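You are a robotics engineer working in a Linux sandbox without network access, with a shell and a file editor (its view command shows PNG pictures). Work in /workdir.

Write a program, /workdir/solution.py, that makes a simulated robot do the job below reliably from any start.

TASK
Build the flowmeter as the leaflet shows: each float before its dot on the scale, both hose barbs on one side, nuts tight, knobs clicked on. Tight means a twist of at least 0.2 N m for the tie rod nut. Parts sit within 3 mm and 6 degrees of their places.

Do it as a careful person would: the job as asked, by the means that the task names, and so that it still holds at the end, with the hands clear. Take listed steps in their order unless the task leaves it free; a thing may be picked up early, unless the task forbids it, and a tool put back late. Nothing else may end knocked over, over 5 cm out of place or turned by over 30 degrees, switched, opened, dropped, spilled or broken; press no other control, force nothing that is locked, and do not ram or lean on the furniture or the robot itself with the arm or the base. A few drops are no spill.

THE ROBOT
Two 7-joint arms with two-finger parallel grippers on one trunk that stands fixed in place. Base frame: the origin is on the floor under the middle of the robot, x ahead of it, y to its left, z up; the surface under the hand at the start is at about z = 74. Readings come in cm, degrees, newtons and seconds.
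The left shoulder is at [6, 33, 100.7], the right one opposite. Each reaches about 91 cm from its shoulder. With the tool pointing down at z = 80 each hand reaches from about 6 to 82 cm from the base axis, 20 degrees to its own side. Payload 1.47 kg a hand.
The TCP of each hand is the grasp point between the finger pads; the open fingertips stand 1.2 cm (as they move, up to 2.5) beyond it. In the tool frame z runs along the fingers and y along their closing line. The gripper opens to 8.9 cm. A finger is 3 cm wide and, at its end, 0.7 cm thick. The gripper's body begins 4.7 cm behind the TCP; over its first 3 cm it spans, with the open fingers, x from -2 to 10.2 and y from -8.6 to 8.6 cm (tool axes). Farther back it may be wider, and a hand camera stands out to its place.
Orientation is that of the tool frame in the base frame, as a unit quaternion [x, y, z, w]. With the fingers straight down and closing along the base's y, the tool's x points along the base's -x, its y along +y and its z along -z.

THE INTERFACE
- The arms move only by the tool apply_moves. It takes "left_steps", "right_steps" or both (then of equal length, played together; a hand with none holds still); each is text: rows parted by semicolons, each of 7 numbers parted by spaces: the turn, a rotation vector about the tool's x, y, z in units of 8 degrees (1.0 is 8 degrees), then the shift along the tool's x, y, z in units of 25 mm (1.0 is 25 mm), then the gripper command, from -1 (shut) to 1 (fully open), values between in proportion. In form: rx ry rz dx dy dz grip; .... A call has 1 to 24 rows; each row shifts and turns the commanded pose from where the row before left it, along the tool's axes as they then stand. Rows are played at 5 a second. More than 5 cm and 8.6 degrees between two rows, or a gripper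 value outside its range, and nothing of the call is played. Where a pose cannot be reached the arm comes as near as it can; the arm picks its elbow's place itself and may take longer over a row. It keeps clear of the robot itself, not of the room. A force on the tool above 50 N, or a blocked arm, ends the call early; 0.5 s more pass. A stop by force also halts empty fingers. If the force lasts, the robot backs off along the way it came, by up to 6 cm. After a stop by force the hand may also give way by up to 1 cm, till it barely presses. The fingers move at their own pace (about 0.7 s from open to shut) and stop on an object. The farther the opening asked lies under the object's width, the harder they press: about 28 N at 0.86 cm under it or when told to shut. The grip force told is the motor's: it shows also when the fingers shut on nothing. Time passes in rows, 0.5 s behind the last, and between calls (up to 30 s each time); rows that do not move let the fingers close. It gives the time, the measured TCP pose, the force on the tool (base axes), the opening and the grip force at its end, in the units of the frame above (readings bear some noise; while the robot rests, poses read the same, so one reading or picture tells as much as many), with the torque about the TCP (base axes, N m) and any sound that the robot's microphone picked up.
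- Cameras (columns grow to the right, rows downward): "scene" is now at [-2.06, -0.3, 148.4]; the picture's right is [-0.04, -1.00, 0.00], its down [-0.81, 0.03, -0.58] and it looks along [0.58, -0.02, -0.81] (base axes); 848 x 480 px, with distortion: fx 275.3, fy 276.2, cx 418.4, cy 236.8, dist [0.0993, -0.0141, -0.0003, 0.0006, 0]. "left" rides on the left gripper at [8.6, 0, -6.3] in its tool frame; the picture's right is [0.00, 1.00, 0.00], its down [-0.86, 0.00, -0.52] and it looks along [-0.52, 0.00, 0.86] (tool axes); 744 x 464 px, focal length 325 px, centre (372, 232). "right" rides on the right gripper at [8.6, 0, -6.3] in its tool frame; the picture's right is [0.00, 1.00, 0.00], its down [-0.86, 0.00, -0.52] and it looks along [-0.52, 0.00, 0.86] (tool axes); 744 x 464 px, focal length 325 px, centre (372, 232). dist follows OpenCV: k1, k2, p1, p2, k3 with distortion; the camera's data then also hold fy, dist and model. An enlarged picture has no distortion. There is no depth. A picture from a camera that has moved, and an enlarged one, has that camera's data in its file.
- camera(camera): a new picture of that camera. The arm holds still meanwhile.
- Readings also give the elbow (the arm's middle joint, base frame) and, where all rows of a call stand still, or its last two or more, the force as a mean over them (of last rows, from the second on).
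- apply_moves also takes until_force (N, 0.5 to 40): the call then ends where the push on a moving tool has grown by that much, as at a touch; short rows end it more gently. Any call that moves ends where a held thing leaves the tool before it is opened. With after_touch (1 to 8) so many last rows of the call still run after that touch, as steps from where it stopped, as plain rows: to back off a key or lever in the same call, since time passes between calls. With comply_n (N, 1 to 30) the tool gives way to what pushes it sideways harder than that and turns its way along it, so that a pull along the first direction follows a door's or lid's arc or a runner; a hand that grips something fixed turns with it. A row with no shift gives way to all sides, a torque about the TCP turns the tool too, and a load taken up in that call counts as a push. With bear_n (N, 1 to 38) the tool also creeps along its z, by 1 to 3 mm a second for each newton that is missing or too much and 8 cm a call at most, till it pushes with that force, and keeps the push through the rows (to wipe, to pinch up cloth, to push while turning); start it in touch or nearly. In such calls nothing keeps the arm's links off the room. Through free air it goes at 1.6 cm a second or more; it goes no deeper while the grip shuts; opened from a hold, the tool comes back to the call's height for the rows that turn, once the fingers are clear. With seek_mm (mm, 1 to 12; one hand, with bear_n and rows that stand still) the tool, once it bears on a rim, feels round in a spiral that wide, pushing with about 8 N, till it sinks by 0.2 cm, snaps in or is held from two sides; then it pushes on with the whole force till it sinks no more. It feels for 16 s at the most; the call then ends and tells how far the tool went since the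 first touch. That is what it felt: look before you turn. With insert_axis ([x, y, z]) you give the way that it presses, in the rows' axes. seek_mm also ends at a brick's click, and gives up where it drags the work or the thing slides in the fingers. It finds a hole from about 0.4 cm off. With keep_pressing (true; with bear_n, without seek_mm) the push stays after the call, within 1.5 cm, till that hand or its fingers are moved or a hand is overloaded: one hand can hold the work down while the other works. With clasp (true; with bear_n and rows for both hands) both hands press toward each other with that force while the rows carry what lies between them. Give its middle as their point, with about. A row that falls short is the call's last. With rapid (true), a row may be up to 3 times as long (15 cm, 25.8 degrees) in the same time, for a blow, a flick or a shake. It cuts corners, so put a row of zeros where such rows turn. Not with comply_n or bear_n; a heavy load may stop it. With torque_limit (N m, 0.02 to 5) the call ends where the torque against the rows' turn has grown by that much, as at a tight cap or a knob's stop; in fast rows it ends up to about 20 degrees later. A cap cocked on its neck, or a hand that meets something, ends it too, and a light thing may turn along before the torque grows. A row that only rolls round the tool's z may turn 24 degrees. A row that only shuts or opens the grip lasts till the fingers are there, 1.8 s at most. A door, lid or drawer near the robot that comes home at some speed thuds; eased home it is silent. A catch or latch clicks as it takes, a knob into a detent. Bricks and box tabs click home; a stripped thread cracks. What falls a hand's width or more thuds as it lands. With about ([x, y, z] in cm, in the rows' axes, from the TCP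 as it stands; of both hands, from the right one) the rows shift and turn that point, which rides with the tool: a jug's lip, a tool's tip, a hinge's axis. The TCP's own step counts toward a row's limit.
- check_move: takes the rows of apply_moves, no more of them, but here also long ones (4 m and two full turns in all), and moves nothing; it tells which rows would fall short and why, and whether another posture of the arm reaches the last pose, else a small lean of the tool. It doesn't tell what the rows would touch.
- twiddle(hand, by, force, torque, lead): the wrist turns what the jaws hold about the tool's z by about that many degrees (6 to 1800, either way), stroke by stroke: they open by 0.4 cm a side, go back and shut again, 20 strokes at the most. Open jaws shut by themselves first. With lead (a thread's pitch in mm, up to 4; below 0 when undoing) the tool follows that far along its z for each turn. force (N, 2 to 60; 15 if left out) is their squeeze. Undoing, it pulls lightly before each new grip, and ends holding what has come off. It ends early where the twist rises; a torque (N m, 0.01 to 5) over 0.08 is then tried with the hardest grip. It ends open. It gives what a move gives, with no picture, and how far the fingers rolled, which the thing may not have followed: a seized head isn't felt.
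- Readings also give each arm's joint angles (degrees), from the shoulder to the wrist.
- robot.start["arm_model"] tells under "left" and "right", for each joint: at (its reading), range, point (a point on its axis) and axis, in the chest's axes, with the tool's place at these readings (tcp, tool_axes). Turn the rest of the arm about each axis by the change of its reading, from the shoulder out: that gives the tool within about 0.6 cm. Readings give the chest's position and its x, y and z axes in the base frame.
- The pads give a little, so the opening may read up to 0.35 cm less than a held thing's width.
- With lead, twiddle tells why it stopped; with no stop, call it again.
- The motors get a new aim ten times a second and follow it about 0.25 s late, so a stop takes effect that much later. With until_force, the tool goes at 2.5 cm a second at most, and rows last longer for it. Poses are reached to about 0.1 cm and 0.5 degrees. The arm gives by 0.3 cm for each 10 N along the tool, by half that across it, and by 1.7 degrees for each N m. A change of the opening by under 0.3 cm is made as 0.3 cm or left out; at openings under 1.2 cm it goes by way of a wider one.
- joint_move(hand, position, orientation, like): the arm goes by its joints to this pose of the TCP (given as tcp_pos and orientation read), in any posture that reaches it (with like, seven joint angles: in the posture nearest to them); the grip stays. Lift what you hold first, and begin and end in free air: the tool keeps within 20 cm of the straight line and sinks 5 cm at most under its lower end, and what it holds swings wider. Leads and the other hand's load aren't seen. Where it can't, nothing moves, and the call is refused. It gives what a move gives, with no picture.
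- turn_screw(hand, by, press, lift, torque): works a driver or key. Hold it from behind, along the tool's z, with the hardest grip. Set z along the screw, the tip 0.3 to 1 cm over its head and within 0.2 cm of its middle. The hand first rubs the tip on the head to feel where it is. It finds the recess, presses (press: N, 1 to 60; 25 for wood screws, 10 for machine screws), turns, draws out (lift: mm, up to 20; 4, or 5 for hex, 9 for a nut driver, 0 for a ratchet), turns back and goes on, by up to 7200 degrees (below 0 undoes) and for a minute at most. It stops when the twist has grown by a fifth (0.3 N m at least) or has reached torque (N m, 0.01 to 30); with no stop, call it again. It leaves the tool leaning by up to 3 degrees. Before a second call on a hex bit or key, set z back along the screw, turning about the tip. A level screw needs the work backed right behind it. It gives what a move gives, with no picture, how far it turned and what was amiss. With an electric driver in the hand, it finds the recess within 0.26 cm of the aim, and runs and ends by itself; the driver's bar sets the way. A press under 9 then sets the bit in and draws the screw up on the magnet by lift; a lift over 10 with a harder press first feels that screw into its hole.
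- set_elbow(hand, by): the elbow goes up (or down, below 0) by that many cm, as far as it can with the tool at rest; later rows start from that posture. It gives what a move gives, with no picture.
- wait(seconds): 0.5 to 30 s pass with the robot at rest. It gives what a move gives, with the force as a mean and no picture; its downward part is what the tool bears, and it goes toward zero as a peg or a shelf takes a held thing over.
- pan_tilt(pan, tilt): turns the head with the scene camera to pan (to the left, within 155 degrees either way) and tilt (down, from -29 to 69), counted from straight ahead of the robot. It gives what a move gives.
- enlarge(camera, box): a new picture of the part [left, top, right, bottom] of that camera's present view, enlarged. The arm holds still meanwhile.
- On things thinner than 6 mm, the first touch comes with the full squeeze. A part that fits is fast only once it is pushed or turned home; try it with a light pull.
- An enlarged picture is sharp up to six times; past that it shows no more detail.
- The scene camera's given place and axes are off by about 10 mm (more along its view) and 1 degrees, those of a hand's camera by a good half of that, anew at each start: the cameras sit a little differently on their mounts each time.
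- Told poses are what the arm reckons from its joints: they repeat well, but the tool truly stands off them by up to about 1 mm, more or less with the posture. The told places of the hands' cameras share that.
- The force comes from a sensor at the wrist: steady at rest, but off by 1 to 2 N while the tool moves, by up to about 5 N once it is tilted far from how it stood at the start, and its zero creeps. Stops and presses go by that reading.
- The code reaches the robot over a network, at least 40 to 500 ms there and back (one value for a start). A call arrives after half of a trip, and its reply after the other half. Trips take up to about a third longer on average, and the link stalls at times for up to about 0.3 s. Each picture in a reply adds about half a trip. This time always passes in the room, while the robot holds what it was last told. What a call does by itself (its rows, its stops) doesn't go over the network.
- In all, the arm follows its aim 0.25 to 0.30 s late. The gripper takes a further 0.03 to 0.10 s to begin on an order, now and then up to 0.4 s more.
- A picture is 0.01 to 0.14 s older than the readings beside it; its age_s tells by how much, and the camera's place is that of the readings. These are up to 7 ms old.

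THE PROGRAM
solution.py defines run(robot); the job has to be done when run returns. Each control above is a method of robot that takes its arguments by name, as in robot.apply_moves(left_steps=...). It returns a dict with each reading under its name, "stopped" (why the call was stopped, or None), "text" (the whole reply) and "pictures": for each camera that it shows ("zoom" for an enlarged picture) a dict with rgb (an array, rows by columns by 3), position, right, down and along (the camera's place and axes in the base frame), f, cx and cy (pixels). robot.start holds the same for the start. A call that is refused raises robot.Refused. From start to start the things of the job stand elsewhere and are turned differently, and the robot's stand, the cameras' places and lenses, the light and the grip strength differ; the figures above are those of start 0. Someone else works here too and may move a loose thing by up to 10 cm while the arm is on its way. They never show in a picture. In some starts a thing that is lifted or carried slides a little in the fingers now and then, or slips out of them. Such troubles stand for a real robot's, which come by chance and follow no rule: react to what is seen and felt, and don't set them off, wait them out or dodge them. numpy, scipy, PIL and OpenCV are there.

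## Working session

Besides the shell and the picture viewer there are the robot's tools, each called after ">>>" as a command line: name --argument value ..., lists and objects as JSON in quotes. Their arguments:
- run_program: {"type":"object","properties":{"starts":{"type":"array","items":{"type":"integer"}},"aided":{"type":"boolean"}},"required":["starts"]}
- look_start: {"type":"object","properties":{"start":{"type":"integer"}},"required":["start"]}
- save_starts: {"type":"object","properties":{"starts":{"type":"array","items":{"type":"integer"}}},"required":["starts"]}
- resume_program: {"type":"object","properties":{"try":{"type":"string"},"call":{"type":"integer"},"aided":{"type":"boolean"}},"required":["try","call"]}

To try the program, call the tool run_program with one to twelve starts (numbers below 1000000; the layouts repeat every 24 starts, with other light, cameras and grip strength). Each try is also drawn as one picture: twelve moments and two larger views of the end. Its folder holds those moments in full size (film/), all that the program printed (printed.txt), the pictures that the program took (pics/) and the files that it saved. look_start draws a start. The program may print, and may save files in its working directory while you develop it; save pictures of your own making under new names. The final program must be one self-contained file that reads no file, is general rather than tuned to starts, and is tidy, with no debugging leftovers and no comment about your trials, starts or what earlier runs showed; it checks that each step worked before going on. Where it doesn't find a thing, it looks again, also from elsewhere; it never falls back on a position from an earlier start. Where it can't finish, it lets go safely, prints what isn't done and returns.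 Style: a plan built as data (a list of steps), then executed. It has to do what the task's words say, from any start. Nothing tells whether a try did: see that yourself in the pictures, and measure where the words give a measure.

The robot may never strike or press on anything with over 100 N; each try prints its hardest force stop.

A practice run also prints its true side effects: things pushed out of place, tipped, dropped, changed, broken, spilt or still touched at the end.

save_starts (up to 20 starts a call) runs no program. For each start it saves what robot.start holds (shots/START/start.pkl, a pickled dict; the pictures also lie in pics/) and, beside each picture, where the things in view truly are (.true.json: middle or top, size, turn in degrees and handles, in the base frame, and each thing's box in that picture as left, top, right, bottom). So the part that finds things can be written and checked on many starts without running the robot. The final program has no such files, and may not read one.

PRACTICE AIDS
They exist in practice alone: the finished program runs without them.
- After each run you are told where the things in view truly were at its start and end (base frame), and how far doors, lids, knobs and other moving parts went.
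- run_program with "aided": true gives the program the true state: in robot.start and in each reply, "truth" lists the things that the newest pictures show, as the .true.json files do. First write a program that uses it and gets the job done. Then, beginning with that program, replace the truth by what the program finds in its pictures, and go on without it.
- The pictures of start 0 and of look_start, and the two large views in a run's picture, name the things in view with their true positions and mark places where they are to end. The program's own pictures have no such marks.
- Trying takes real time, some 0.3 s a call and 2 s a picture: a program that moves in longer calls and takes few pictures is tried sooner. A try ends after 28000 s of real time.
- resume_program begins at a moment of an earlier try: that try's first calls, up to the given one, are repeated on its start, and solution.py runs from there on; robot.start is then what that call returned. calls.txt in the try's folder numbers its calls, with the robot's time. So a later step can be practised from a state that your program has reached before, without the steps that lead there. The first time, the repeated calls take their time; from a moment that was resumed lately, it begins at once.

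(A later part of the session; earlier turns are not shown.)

```bash
cd /workdir && cat src/07*.py src/08*.py
```

```text
# ---------------------------------------------------------------- the arms

class Link:
    """The robot's controls, its latest readings and the sounds that it has heard."""

    def __init__(self, robot):
        self.robot, self.readings, self.sounds = robot, dict(robot.start), ""

    def call(self, control, **arguments):
        try:
            reply = getattr(self.robot, control)(**arguments)
        except self.robot.Refused as refusal:
            raise Setback(f"{control} was refused: {refusal}") from refusal
        self.readings.update(reply)
        self.sounds += str(reply.get("heard", ""))
        return reply


class Arm:
    """One arm with its gripper and camera."""

    def __init__(self, link, side):
        self.link, self.side = link, side
        start = link.readings
        self.chain = Chain(start["arm_model"][side],
                           frame(start["chest position"], np.transpose(start["chest axes"])))
        self.mount, self.table, self.lens = MOUNT, None, None
        self.aim, self.opening = self.pose, FULL_OPENING  # what it was last told
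        self.load = None   # the thing in the fingers, posed in the tool frame
        self.tries = 0     # how often the load has been taken to a seat
        self.perch = None  # the height from which the hand went down to work
        self.parked = False

    def read(self, name):
        return np.array(self.link.readings[f"{self.side}_{name}"], float)

    @property
    def pose(self):
        return frame(self.read("tcp_pos"), Rotation.from_quat(self.read("orientation")).as_matrix())

    @property
    def posture(self):
        return self.read("joint angles")

    @property
    def width(self):
        return float(self.read("width"))

    def holds(self, kind):
        """Whether the fingers have stopped on a thing of that kind's width."""
        return kind.width - min(0.35, kind.width / 2) < self.width < kind.width + 0.25

    def play(self, targets, **options):
        """Moves by one row to each target. Tells why it was stopped, if it was."""
        for first in range(0, len(targets), 24):
            rows = []
            for target in targets[first:first + 24]:
                change, self.aim = inverse(self.aim) @ target, target
                row = *rotation_vector(change) / 8, *change[:3, 3] / 2.5, 2 * self.opening / FULL_OPENING - 1
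                rows.append(" ".join(f"{number:.6f}" for number in row))
            try:
                stopped = self.link.call("apply_moves", **{f"{self.side}_steps": ";".join(rows)}, **options)["stopped"]
            except Setback:
                self.aim = self.pose
                raise
            if stopped:
                self.aim = self.pose
                return stopped
        return None

    def rows_along(self, poses, step):
        """Evenly spaced targets from the present aim through the poses."""
        poses = [self.aim, *poses]
        marks = np.cumsum([0] + [max(np.divide(apart(a, b), (step, 8))) + 1e-9 for a, b in zip(poses, poses[1:])])
        places = np.interp(spaced(0, marks[-1], 1)[1:], marks, np.arange(len(poses)))
        return [between(poses[k], poses[k + 1], place - k)
                for place, k in zip(places, np.minimum(places.astype(int), len(poses) - 2))]

    def follow(self, *legs, step=4.5):
        """Moves through free air along legs of poses, with a short halt at each corner."""
        start, targets = self.aim, []
        for leg in legs:
            if len(leg) > 1 or max(np.divide(apart(self.aim, leg[0]), (0.05, 0.3))) > 1:
                targets += [self.aim] * bool(targets) + self.rows_along(leg, step)
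                self.aim = targets[-1]
        self.aim = start
        stopped = self.play(targets)
        distance, angle = apart(self.aim, self.pose)
        self.aim = self.pose
        if stopped or distance > 0.7 or angle > 3:
            raise Setback(f"the {self.side} hand did not arrive: {stopped or 'it fell short'}")

    def rise(self, height):
        self.follow([shift(z=height) @ self.aim], step=0.6)

    def back_off(self):
        """Lifts the hand straight up to where it came down from."""
        perch, self.perch = self.perch, None
        if perch and perch > self.aim[2, 3]:
            self.rise(perch - self.aim[2, 3])

    def settle(self, goal, point):
        """Goes to a pose, and trims what is left of the error at a point that rides with the tool."""
        self.follow([goal], step=1.5)
        for _ in range(3):
            error = carry(goal, point) - carry(self.pose, point)
            if np.linalg.norm(error[:2]) < 0.055:
                break
            self.play([shift(*error[:2]) @ self.aim])

    def feel(self, goal, force, step):
        """Moves until the push on the tool has grown by that force. Tells whether it did."""
        return bool(self.play(self.rows_along([goal], step), until_force=force))

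    def grip(self, opening):
        self.opening = opening
        self.play([self.aim])

    def raise_elbow(self):
        """Brings the elbow back up if it has wandered to a side."""
        if abs(self.posture[2]) > 30:
            self.link.call("set_elbow", hand=self.side, by=25)
            self.aim = self.pose

    def camera_at(self, pose):
        return Camera(pose @ self.mount, *self.lens)

    def snap(self, point=None, span=None):
        """A picture: the whole of the camera's view, or enlarged to show span cm around a point."""
        if point is None:
            picture = Picture(self.link.call("camera", camera=self.side)["pictures"][self.side], self.table)
            self.table, self.lens = picture.table, (picture.f, picture.centre, picture.size)
            return picture
        camera = self.camera_at(self.pose)
        half = camera.size * np.clip(span * camera.scale(point) / camera.size[1], 1 / 6, 1) / 2
        middle = np.clip(camera.project(point), half, camera.size - half)
        box = [int(round(edge)) for edge in (*(middle - half), *(middle + half))]
        return Picture(self.link.call("enlarge", camera=self.side, box=box)["pictures"]["zoom"], self.table)

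    def look(self, point=None, span=None):
        """A new view, with the fingers in its way."""
        picture = self.snap(point, span)
        return View(picture, self.pose @ self.mount, [(fingers(round(self.width, 2)), self.pose)])

    def held(self):
        """The load as a list of (shape, pose) pairs."""
        return [(self.load.kind.shape, self.pose @ self.load.pose)] if self.load else []

    def calibrate(self):
        """Finds how the camera sits on the hand from the look of the fingers. Gives a wide view, taken first."""
        wide, pose, width = self.snap(), self.pose, self.width
        self.mount, _ = calibrate([(wide, width)])
        for opening in (3.5, 2.5, 4.5):
            self.grip(opening)
            close = self.snap(carry(self.pose, 1.2 * Z), 5.5)
            self.mount, support = calibrate([(wide, width), (close, self.width)])
            if support > 0.6:
                return View(wide, pose @ self.mount, [(fingers(width), pose)])
        self.mount = MOUNT
        raise Setback(f"the {self.side} camera does not show the fingers clearly")


# ---------------------------------------------------------------- moving about, and looking for things

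STOCK = {BASE: 1, LEAFLET: 1, CUP: 3, TUBE: 3, STOP: 3, GUARD: 1, SCALE: 1, BLOCK: 1, NUT: 2, KNOB: 3,
         **{kind: 1 for kind in FLOATS}}
HIGH = TABLE + 32


class Cell:
    """The two arms at the bench. One of them works while the other is parked."""

    def __init__(self, robot):
        self.link = Link(robot)
        self.arms = [Arm(self.link, side) for side in ("left", "right")]
        self.bench = Bench()
        self.planner = Planner(self.bench, self.arms)
        self.ahead = robot.start["head pan, tilt"][0]
        self.watch = None  # where the latest work was done

    def carriers(self):
        return [arm for arm in self.arms if arm.load]

    def travel(self, arm, goal, opening=None):
        """Takes a hand to a pose by a free way, once the other one is parked. An empty one gets that opening."""
        for other in self.arms:
            if other is not arm:
                self.park(other)
        arm.parked, arm.perch = False, None
        self.move_over(arm, goal, arm.opening if arm.load or opening is None else opening)
        arm.perch = goal[2, 3]

    def move_over(self, arm, goal, opening):
        space = self.planner.space()
        distance, angle = apart(arm.aim, goal)
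        widest = arm.load.kind.width if arm.load else max(opening, arm.opening)
        if distance < 2.5 and angle < 9 and space.under_way(goal, widest, arm.load) > 0.3:
            arm.opening = opening
            arm.follow([goal], step=1.5)
            return
        arm.raise_elbow()
        legs = plan_route(space, arm, goal, widest)
        arm.opening = opening
        arm.follow(*legs)

    def park(self, arm):
        if not arm.parked:
            bearing = self.ahead + 80 * np.sign(arm.chain.shoulder[1])
            spot = flat(*arm.chain.shoulder[:2], HIGH, bearing) @ shift(42) @ turn(X, 180)
            self.move_over(arm, spot, arm.opening)
            arm.parked = True

    def viewpoints(self, arm):
        """Poses over the table from which the hand's camera looks down."""
        poses = np.array([flat(*arm.chain.shoulder[:2], height, bearing) @ shift(reach) @ turn(Y, -lean) @ turn(X, 180)
                          for bearing, reach, lean, height in grid(range(-120, 121, 15), (28, 40, 52, 64), (10, 40),
                                                                   [HIGH])])
        poses = poses[self.bench.inland(poses[:, :3, 3] + 22 * unit(poses[:, :3, 0] * (1, 1, 0))) > 0]
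        return poses[arm.chain.solve(poses)[1] < 1.5] if len(poses) else poses

    def survey(self, done, near=None, views=(), limit=7):
        """Looks at the table from one place after another, most of all near a point, until done() holds."""
        views, cells = list(views), GROUND.reshape(*GROUND_SHAPE, 3)[::4, ::4].reshape(-1, 3)
        for count in range(limit + 1):
            if views:
                self.bench.update(views)
            if done() or count == limit:
                break
            reach = np.min([np.linalg.norm((cells - arm.chain.shoulder)[:, :2], axis=1) for arm in self.arms], axis=0)
            worth = (reach < 88) * np.clip(1 + self.bench.inland(cells) / 12, 0, 1)
            if near is not None:
                worth *= 0.01 + np.exp(-0.5 * (np.linalg.norm((cells - near)[:, :2], axis=1) / 12) ** 2)
            for view in views:
                seen = view.lookup(view.colours, cells) * (view.scale(cells) > 5)
                worth *= np.select([seen == TAN, seen > 0], [0.05, 0.5], 1)
            options = []
            for arm in self.carriers() or self.arms:
                clear = ~arm.camera_at(np.eye(4)).silhouette([(fingers(1.5), np.eye(4))], 10)
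                for pose in self.viewpoints(arm):
                    camera = arm.camera_at(pose)
                    gain = worth @ (camera.lookup(clear, cells) * np.clip(camera.scale(cells) - 5, 0, 3))
                    fresh = all(np.linalg.norm(camera.eye - view.eye) > 9 for view in views)
                    options.append((gain * fresh * (1 - 0.2 * arm.parked), arm, pose))
            _, arm, pose = max(options, key=lambda option: option[0], default=(0, None, None))
            if arm is None:
                raise Setback("the table is not in sight")
            self.travel(arm, pose, 1.5)
            views.append(arm.look().behind(arm.held()))
        return done()

    def accounted_for(self, kind):
        """Whether all things of a kind are known: loose, in a hand or built in."""
        others = [thing for thing in self.bench.things if thing.seat] + [arm.load for arm in self.carriers()]
        return len(self.bench.loose(kind)) + sum(thing.kind is kind for thing in others) >= STOCK[kind]

    def stocked(self):
        return all(map(self.accounted_for, STOCK)) and bool(self.bench.dots)

    def need(self, kind):
        """The loose things of a kind, searched for if none is known."""
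        if not self.bench.loose(kind) and not self.survey(lambda: bool(self.bench.loose(kind)), self.watch):
            raise Setback(f"no {kind.name} is to be found")
        return self.bench.loose(kind)

    def refit(self, thing, views, doubt=FLAT_DOUBT, pivot=None):
        """Measures a large thing anew in close views. If they do not show it there, it counts as lost."""
        others = [other for other in self.bench.things if thing not in (other, other.on)
                  and np.linalg.norm(other.middle - thing.middle) < 30]
        found = fit([view.behind(placed(others)) for view in views], self.bench.whole(thing), thing.pose, doubt,
                    (0, 0, 0.15, 0.25, 0.25, 0), pivot, tries=2)
        log("refit", thing.kind.name, found, inverse(thing.pose) @ found.pose)  # DEV
        if found.support < 0.45 or found.tested < 100:
            thing.lost = True
            raise Setback(f"the {thing.kind.name} is not where it was")
        self.bench.move(thing, found.pose)

    def neighbours(self, thing):
        """What a thing stands on and what else stands there, as (shape, pose) pairs."""
        return placed(other for other in self.bench.things if other is not thing and thing.on in (other, other.on))

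    def inspect(self, arm, thing):
        """Measures a thing from above before it is taken."""
        if thing.kind.colour and not thing.on:
            view = arm.look(thing.middle, 11)
            seen = [(other, hull) for other, hull in self.bench.note_small(view)
                    if other.kind.colour == thing.kind.colour and np.linalg.norm(other.middle - thing.middle) < 4]
            thing, hull = min(seen, key=lambda pair: np.linalg.norm(pair[0].middle - thing.middle),
                              default=(thing, None))
            result = examine(view, thing, hull) if seen else None
            if not result:
                self.bench.things = [other for other in self.bench.things if other is not thing]
                raise Setback(f"the {thing.kind.name} is not where it was")
            log("examine", result[0].name, result[1], result[1].pose)  # DEV
            thing.kind, thing.pose = result[0], result[1].pose
            return thing
        wide = arm.look()
        self.refit(thing.on or thing, [wide])
        if thing.on:
            others = self.neighbours(thing)
            close = arm.look(carry(thing.pose, thing.kind.shape.high[2] * Z), 6 if thing.kind.round else 12)
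            found = fit([wide.behind(others), close.behind(others)], thing.kind.shape, thing.pose,
                        (0.4, 0.3, 0, 0, 0, 0), (0, 0, 0.05, 1.5, 1, 0.5 * (not thing.kind.round)))
            log("inspect", thing.kind.name, found, inverse(thing.pose) @ found.pose)  # DEV
            if found.support < 0.35:
                self.bench.things.remove(thing)
                raise Setback(f"the {thing.kind.name} is not where it was")
            thing.pose = found.pose
        return thing
```

```bash
cd /workdir && cat src/09*.py src/10*.py
```

```text
# ---------------------------------------------------------------- taking, placing and fastening

SEARCH = ((0, 0), (0.12, 0), (-0.12, 0), (0, 0.12), (0, -0.12), (0.24, 0), (-0.24, 0))
NUT_PITCH_MM, NUT_TORQUE_NM = 1.25, 0.3


class Handler(Cell):
    """Takes things up and puts them down. Whatever goes wrong raises Setback."""

    def fetch(self, things, *planners):
        """Takes one of the things after a close look, by the first planner that finds a transfer. Gives that."""
        def choose(things):
            for planner in planners:
                if transfers := list(filter(None, map(planner, things))):
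                    return min(transfers, key=lambda transfer: transfer.cost)
            raise Setback(f"there is no way to move the {kind.name}")

        kind = things[0].kind
        transfer = choose(things)
        for _ in range(4):
            arm, looked_from, self.watch = transfer.arm, transfer.pick, transfer.thing.middle
            self.planner.shunned.append(transfer.pick)
            self.travel(arm, shift(z=LOOK_HEIGHT) @ transfer.pick, kind.opening)
            thing = self.inspect(arm, transfer.thing)
            self.planner.shunned.pop()
            if thing.kind is not kind:
                raise Setback(f"what seemed a {kind.name} is a {thing.kind.name}")
            transfer = choose([thing])
            log("plan", transfer)  # DEV
            distance, angle = apart(looked_from, transfer.pick)
            if transfer.arm is arm and distance < 2.5 and angle < 17:
                self.grasp(transfer)
                return transfer
        raise Setback(f"no hold on the {kind.name} is settled on")

    def close_on(self, arm, pose, kind):
        """Comes straight down to a pose and shuts the fingers on a thing of that kind."""
        self.planner.shunned.append(pose)
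        arm.follow([shift(z=arm.perch - pose[2, 3] - 1) @ pose], step=1.5)
        if arm.feel(pose, 6, 0.4):
            raise Setback(f"the fingers met something on their way down to the {kind.name}")
        arm.settle(pose, fingertip(kind.width) * Z)
        arm.grip(0.0)
        log("grip", kind.name, arm.width, arm.read("gripper_force"), arm.read("force"))  # DEV
        if not arm.holds(kind):
            arm.grip(kind.opening)
            raise Setback(f"the fingers did not close on the {kind.name}")

    def grasp(self, transfer):
        arm, kind = transfer.arm, transfer.thing.kind
        self.close_on(arm, transfer.pick, kind)
        origin = (inverse(arm.pose) @ transfer.pick @ transfer.hold)[:3, 3] * (1, 0, 1)
        arm.load, arm.tries = Thing(kind, frame(origin, transfer.hold[:3, :3])), 0
        self.bench.things.remove(transfer.thing)
        stopped = arm.feel(shift(z=LOOK_HEIGHT) @ arm.aim, 15, 0.5)
        self.check_load(arm)
        if stopped:
            self.let_go(arm).on = transfer.thing.on
            raise Setback(f"the {kind.name} does not come away")

    def check_load(self, arm):
        if not arm.holds(arm.load.kind):
            raise Setback(f"the {arm.load.kind.name} has slipped out of the fingers")

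    def measure_hold(self, arm, views):
        """Finds how the load sits in the fingers. A rubber cup is squashed there."""
        kind, rigid = arm.load.kind, arm.pose @ arm.load.pose
        squash = np.diag([1.01, (arm.width + 0.05) / (2 * CUP.shape.high[1]), 1, 1]) if kind is CUP else np.eye(4)
        views = [view.behind(placed(thing for thing in self.bench.things if thing.kind is BASE or thing.seat))
                 for view in views]
        pivot = frame(carry(arm.pose, (fingertip(kind.width) - 0.7) * Z), rigid[:3, :3])
        for doubt, tries, enough in (((0.3, 0, 0.3, 0, 4, 0), 3, 0.55), ((1, 0, 1.2, 0, 20, 0), 6, 0.35)):
            found = fit(views, kind.shape, rigid @ squash, doubt, (0, 0.05, 0, 0.7, 0, 0.3 * (not kind.round)), pivot,
                        tries)
            log("hold", kind.name, found, inverse(rigid @ squash) @ found.pose)  # DEV
            if found.support > enough:
                arm.load.pose = inverse(arm.pose) @ found.pose @ inverse(squash)
                return
        raise Setback(f"the {kind.name} does not show in the fingers")

    def find_mouth(self, base, seat, view):
        """Where the mouth of the cup or tube at a seat is."""
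        taker = next(thing for thing in self.bench.riders(base)
                     if thing.kind is seat.into and thing.seat and thing.seat.place[0] == seat.place[0])
        found = fit([view.behind(self.neighbours(taker))], taker.kind.shape, taker.pose, (0.3, 0.3, 0, 0, 0, 0))
        log("mouth", taker.kind.name, found, inverse(taker.pose) @ found.pose)  # DEV
        if found.support < 0.35:
            raise Setback(f"the {taker.kind.name} does not show in its place")
        return carry(found.pose, taker.kind.shape.high[2] * Z)

    def take_aim(self, arm, goal, target):
        """Holds the load just above its target and measures both. Gives the target as corrected."""
        kind, across = arm.load.kind, target[:3, 1]
        aside = 4.0 * (kind is BLOCK and goal.seat is not None)
        sideways = aside * across * np.sign(across @ (arm.chain.shoulder - target[:3, 3]))
        self.travel(arm, frame(sideways + goal.hover * Z) @ target @ inverse(arm.load.pose))
        self.check_load(arm)
        near_end = 0 if kind.round else (kind.shape.high[0] - 1) * np.sign(arm.load.pose[0, 0])
        views = [arm.look(), arm.look(carry(arm.pose @ arm.load.pose, near_end * X) - sideways / 2, 7 + aside)]
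        self.measure_hold(arm, views)
        if goal.seat:
            base, views = self.bench.one(BASE), [view.behind(arm.held()) for view in views]
            on_base = inverse(base.pose) @ target
            self.refit(base, views)
            target = base.pose @ on_base
            if goal.seat.into in (CUP, TUBE):
                target[:2, 3] = self.find_mouth(base, goal.seat, views[1])[:2]
        return target

    def insert(self, arm, goal, target):
        """Feels the load down to the target, giving way where it wedges. Tells whether it got there."""
        tip, tool = arm.load.pose[:3, 3], target @ inverse(arm.load.pose)
        if np.linalg.norm((tool - arm.aim)[:2, 3]) > 0.6:
            arm.follow([shift(z=goal.hover) @ tool], step=1.5)
        arm.settle(shift(z=goal.entry + 0.45) @ tool, tip)
        at_rest, height = arm.read("force"), carry(arm.pose, tip)[2] - target[2, 3]
        for _ in range(4):
            arm.feel(shift(z=-height - 0.3 * goal.firm) @ arm.aim, goal.push, 0.12)
            self.check_load(arm)
            height, push = carry(arm.pose, tip)[2] - target[2, 3], (arm.read("force") - at_rest) * (1, 1, 0)
            log("  felt", carry(arm.pose, tip) - target[:3, 3], arm.read("force") - at_rest)  # DEV
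            if height < goal.slack or height > goal.entry - 0.3 or np.linalg.norm(push) < 1:
                break
            arm.play([frame(0.07 * unit(push)) @ arm.aim])
        return height < goal.slack

    def deliver(self, arm, goal):
        """Lowers the load into its place at a goal, and keeps hold of it. Gives the pose that it was aimed at."""
        place = self.planner.placing(arm, goal)
        if place is None:
            raise Setback(f"there is no way to bring the {arm.load.kind.name} to its place")
        self.planner.shunned.append(place)
        target, self.watch = place @ arm.load.pose, place[:3, 3]
        for along, across in SEARCH:
            target = self.take_aim(arm, goal, target)
            if self.insert(arm, goal, frame(along * np.cross(place[:3, 1], Z) + across * place[:3, 1]) @ target):
                return target
            arm.back_off()
        raise Setback(f"the {arm.load.kind.name} does not go in")

    def let_go(self, arm):
        """Opens the fingers and lifts them clear. Gives the thing as it is thought to stand."""
        thing = Thing(arm.load.kind, arm.pose @ arm.load.pose)
        arm.load = None
        self.bench.things.append(thing)
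        arm.grip(thing.kind.release)
        arm.rise(3.0)
        return thing

    def set_down(self, arm, halt):
        self.deliver(arm, halt)
        thing = self.let_go(arm)
        thing.pose = shift(z=TABLE - carry(thing.pose, thing.kind.shape.cloud)[:, 2].min()) @ thing.pose

    def put_away(self, arm):
        """Sets the load down on a free spot, the way up that it is held."""
        held = Thing(arm.load.kind, arm.pose @ arm.load.pose)
        upright = frame(rotation=arm.load.pose[:3, :3])
        for halt in self.planner.halts(held, stance_of(FINGERS_DOWN @ upright), held.middle):
            if self.planner.placing(arm, halt) is not None:
                return self.set_down(arm, halt)
        raise Setback(f"there is no room to put down the {held.kind.name}")

    def recover(self):
        """Gets the hands clear after a setback, and looks for whatever has gone missing."""
        for arm in self.arms:
            if arm.load and not arm.holds(arm.load.kind):
                arm.load, self.watch = None, arm.pose[:3, 3]
            arm.back_off()
        self.survey(self.stocked, self.watch)
        for arm in self.carriers():
            if arm.tries != 1 and arm.load.kind not in (SCALE, GUARD):
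                self.put_away(arm)

    def give_up(self):
        """Frees the hands and parks them, as far as that can be done."""
        for arm in self.arms:
            with suppress(Setback):
                arm.back_off()
                if arm.load and arm.holds(arm.load.kind):
                    self.put_away(arm)
            with suppress(Setback):
                if arm.load:
                    arm.feel(shift(z=TABLE - arm.aim[2, 3]) @ arm.aim, 3, 0.4)
                    self.let_go(arm)
                self.park(arm)


class Builder(Handler):
    """The skills that the plan's steps name. Each one checks its work and raises Setback if it has failed."""

    def look_round(self):
        """Calibrates the hands' cameras and finds the things of the job."""
        views = [arm.calibrate() for arm in self.arms if arm.mount is MOUNT]
        self.survey(self.stocked, views=views)
        self.need(BASE)

    def draw_near(self):
        """Draws the base within easy reach by its tie rods, first moving aside whatever is in the way."""
        for _ in range(14):
            base, = self.need(BASE)
            course = self.planner.course(base)
            if course is None:
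                break
            if course.in_the_way:
                clearing = partial(self.planner.clearing, toward=base.middle, keep_out=course.ground)
                transfer = self.fetch(course.in_the_way[:1], clearing)
                self.set_down(transfer.arm, transfer.goal)
            else:
                self.tow(base, course)

    def tow(self, base, course):
        arm, rod, on_base, self.watch = course.arm, course.rod * X, inverse(base.pose) @ course.grip, base.middle
        log("tow", course.rod, course.bearing, course.length, arm.side, lean_of(course.grip))  # DEV
        self.travel(arm, shift(z=ROD_LOOK_HEIGHT) @ course.grip, ROD.opening)
        self.refit(base, [arm.look()])
        self.close_on(arm, base.pose @ on_base, ROD)
        start = arm.pose
        way = carry(base.pose @ tow(course.rod, course.bearing, course.length), rod) - carry(base.pose, rod)
        try:
            stopped = arm.feel(frame(way) @ arm.aim, 25, 0.45)
        finally:
            self.bench.move(base, base.pose @ tow(course.rod, course.bearing, apart(start, arm.pose)[0]))
            arm.grip(ROD.release)
        arm.back_off()
        self.refit(base, [arm.look()], (0.8, 0.8, 0, 0, 0, 12), base.pose @ frame(rod))
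        if stopped:
            raise Setback("the base met something on its way")

    def place(self, seat):
        """Puts a part into its seat, fetching it unless a hand still holds it. Gives the arm and the part's aim."""
        for _ in range(5):
            base, = self.need(BASE)
            goal = seat_goal(seat, base.pose)
            for arm in self.carriers():
                arm.tries += 1
                return arm, self.deliver(arm, goal)
            things = self.need(seat.kind)
            transfer = self.fetch([thing for thing in things if thing.on is base] or things,
                                  partial(self.planner.transfer, goal=goal), partial(self.planner.detour, goal=goal))
            if transfer.goal is not goal:
                self.set_down(transfer.arm, transfer.goal)
        raise Setback(f"the {seat.kind.name} does not come to stand as it should")

    def sight_part(self, arm, thing, seated):
        """Looks for a part at its seat. Tells whether it is in it, and gives its pose if it shows elsewhere nearby."""
        kind = thing.kind
        middle = carry(seated, (kind.shape.middle if kind in FLOATS else kind.shape.high)[2] * Z)
        view = arm.look(middle, 7) if kind.round else arm.look()
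        if kind in FLOATS:
            share = (view.lookup(view.picture.colours, carry(seated, kind.shape.cloud)) == kind.colour).mean()
            log("float", share)  # DEV
            return share > 0.2, None
        view, yaw = view.behind(self.neighbours(thing)), 0.5 * (not kind.round)
        near = fit([view], kind.shape, seated, (0.15, 0.15, 0.15, 0, 0, 0), (0, 0, 0, 1.5, 1.5, yaw), seated)
        best = near
        if near.support < 0.7:
            wide = fit([view], kind.shape, seated @ shift(z=0.7), (0.6, 0.6, 0.8, 6, 6, 0), (0,) * 5 + (yaw,), seated, 5)
            log("wide", kind.name, wide, inverse(seated) @ wide.pose)  # DEV
            best = wide if wide.support > near.support + 0.15 else near
        log("verify", kind.name, near, inverse(seated) @ near.pose)  # DEV
        distance, angle = apart(seated, best.pose)
        return best.support > 0.4 and distance < 0.35 and angle < 5, best.pose if best.support > 0.55 else None

    def confirm(self, arm, thing, seat):
        """Checks that a part sits in its seat, from other sides too if need be, and books it as built in."""
        base = thing.on = self.bench.one(BASE)
        spin = heading_of(base.pose[:3, :3].T @ thing.pose[:3, 0]) if thing.kind.round else 0
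        for look in range(3):
            if look:
                self.travel(arm, self.planner.lookout(arm, carry(base.pose, seat.place) + thing.kind.shape.high[2] * Z))
                self.refit(base, [arm.look()])
            seated = base.pose @ flat(*seat.place, spin)
            sits, pose = self.sight_part(arm, thing, seated)
            if sits:
                break
        else:
            if pose is not None:
                thing.pose = pose
                raise Setback(f"the {thing.kind.name} does not sit right")
            self.bench.things.remove(thing)
            if self.survey(partial(self.accounted_for, thing.kind), base.middle, limit=4):
                raise Setback(f"the {thing.kind.name} has fallen off")
            print(f"The {thing.kind.name} was felt to go in, but it does not show clearly.")
            self.bench.things.append(thing)
        thing.pose, thing.seat = base.pose @ flat(*seat.place, spin), seat

    def install(self, seat):
        arm, _ = self.place(seat)
        self.confirm(arm, self.let_go(arm), seat)

    def drop_float(self, seat):
        """Installs the float that has the colour of the scale's dot behind that tube."""
        if not self.survey(lambda: bool(self.bench.dots), self.need(SCALE)[0].middle):
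            raise Setback("the dots on the scale cannot be read")
        self.install(replace(seat, kind=self.bench.dots[seat.place[0]]))

    def screw_on(self, seat):
        """Starts a nut on its rod, centres the hand on the rod, and turns until the twist has risen."""
        arm, target = self.place(seat)
        nut, arm.load, stopped = arm.load, None, None
        log("nut hold", nut.pose)  # DEV
        for angle in (240, 1440, 1440, 1440, 1440, 1440):
            stopped = self.link.call("twiddle", hand=arm.side, by=angle, force=20, torque=NUT_TORQUE_NM,
                                     lead=NUT_PITCH_MM)["stopped"]
            arm.aim, arm.opening = arm.pose, arm.width
            log("twiddle", extra(self.link.readings), (arm.pose @ nut.pose - target)[:3, 3], arm.pose[:2, 3] - target[:2, 3])  # DEV
            if stopped or (arm.pose @ nut.pose)[2, 3] < target[2, 3] - seat.drop - 0.5:
                break
            arm.follow([flat(*target[:2, 3], arm.aim[2, 3], heading_of(arm.aim[:3, 0])) @ turn(X, 180)])
        arm.load = nut
        thing = self.let_go(arm)
        self.confirm(arm, thing, seat)
        if "twist" not in (stopped or ""):
            thing.seat = None
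            raise Setback("the nut has not become tight")

    def click_on(self, seat):
        """Sets a knob on its stem and presses it with the shut fingers until it is heard to snap on."""
        self.link.sounds = ""
        arm, target = self.place(seat)
        thing = self.let_go(arm)
        on_top = frame(carry(target, KNOB.shape.high[2] * Z), arm.aim[:3, :3]) @ shift(z=-fingertip(0))
        arm.grip(0.0)
        for force in (32, 38):
            arm.follow([shift(z=0.7) @ on_top], step=1.0)
            arm.feel(shift(z=-1.8) @ on_top, force, 0.12)
            log("press", extra(self.link.readings)[:1], arm.pose[:3, 3] - on_top[:3, 3], arm.read("force"))  # DEV
            if clicked := "snap" in self.link.sounds or "click" in self.link.sounds:
                break
        arm.follow([shift(z=2.0) @ on_top], step=1.0)
        arm.grip(KNOB.release)
        self.confirm(arm, thing, seat)
        if not clicked:
            thing.seat = None
            raise Setback("the knob has not clicked on")

    def stand_back(self):
        for arm in self.arms:
            self.park(arm)


# ---------------------------------------------------------------- the plan

@dataclass
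class Step:
    name: str
    skill: callable
    seat: Seat = None


ATTEMPTS = 6
PLAN = [
    Step("look round", Builder.look_round),
    Step("base within reach", Builder.draw_near),
    *(Step(f"seal cup {n}", Builder.install, Seat(CUP, (x, 0, FLOOR), DECK, DECK, drop=0.35, firm=False))
      for n, x in enumerate(COLUMNS, 1)),
    *(Step(f"flow tube {n}", Builder.install, Seat(TUBE, (x, 0, 2.6), 4.5, 4.5, into=CUP, lean=40))
      for n, x in enumerate(COLUMNS, 1)),
    *(Step(f"float {n}", Builder.drop_float, Seat(None, (x, 0, 5.2), 13.1, 13.1, 0.85, TUBE, 7.3, firm=False, push=5))
      for n, x in enumerate(COLUMNS, 1)),
    *(Step(f"float stop {n}", Builder.install, Seat(STOP, (x, 0, 12.4), 13.1, 13.1, 0.45, TUBE))
      for n, x in enumerate(COLUMNS, 1)),
    Step("tube guard", Builder.install, Seat(GUARD, (0, -SLOT, FLOOR), DECK, DECK, lean=50, push=4)),
    Step("scale plate", Builder.install, Seat(SCALE, (0, SLOT, FLOOR), DECK, DECK, lean=50, push=4)),
    Step("valve block", Builder.install, Seat(BLOCK, (0, 0, SHOULDER), ROD_TOP, SHOULDER, lean=40, push=6)),
    *(Step(f"nut {n}", Builder.screw_on, Seat(NUT, (x, 0, 15.7), ROD_TOP, ROD_TOP, drop=0.7, lean=1, push=4))
      for n, x in enumerate(RODS, 1)),
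    *(Step(f"knob {n}", Builder.click_on, Seat(KNOB, (x, 0, 16.15), 17.1, 16.5, into=BLOCK, drop=0.35, lean=1))
      for n, x in enumerate(COLUMNS, 1)),
    Step("stand back", Builder.stand_back),
]


def carry_out(builder, step):
    """Does a step, and begins it anew after each setback. Tells whether it is done."""
    builder.planner.shunned = []
    mark(builder, step)  # DEV
    for attempt in range(ATTEMPTS):
        try:
            if attempt:
                builder.recover()
            step.skill(builder, *([step.seat] if step.seat else []))
            return True
        except Setback as setback:
            print(f"{step.name}: {setback}")
    return False


def run(robot):
    builder = Builder(robot)
    steps = begin(builder, PLAN)  # DEV
    for number, step in enumerate(steps):
        if not carry_out(builder, step):
            builder.give_up()
            print("Not done:", ", ".join(step.name for step in PLAN[number:]))
            return
    print("The flowmeter is built.")
```

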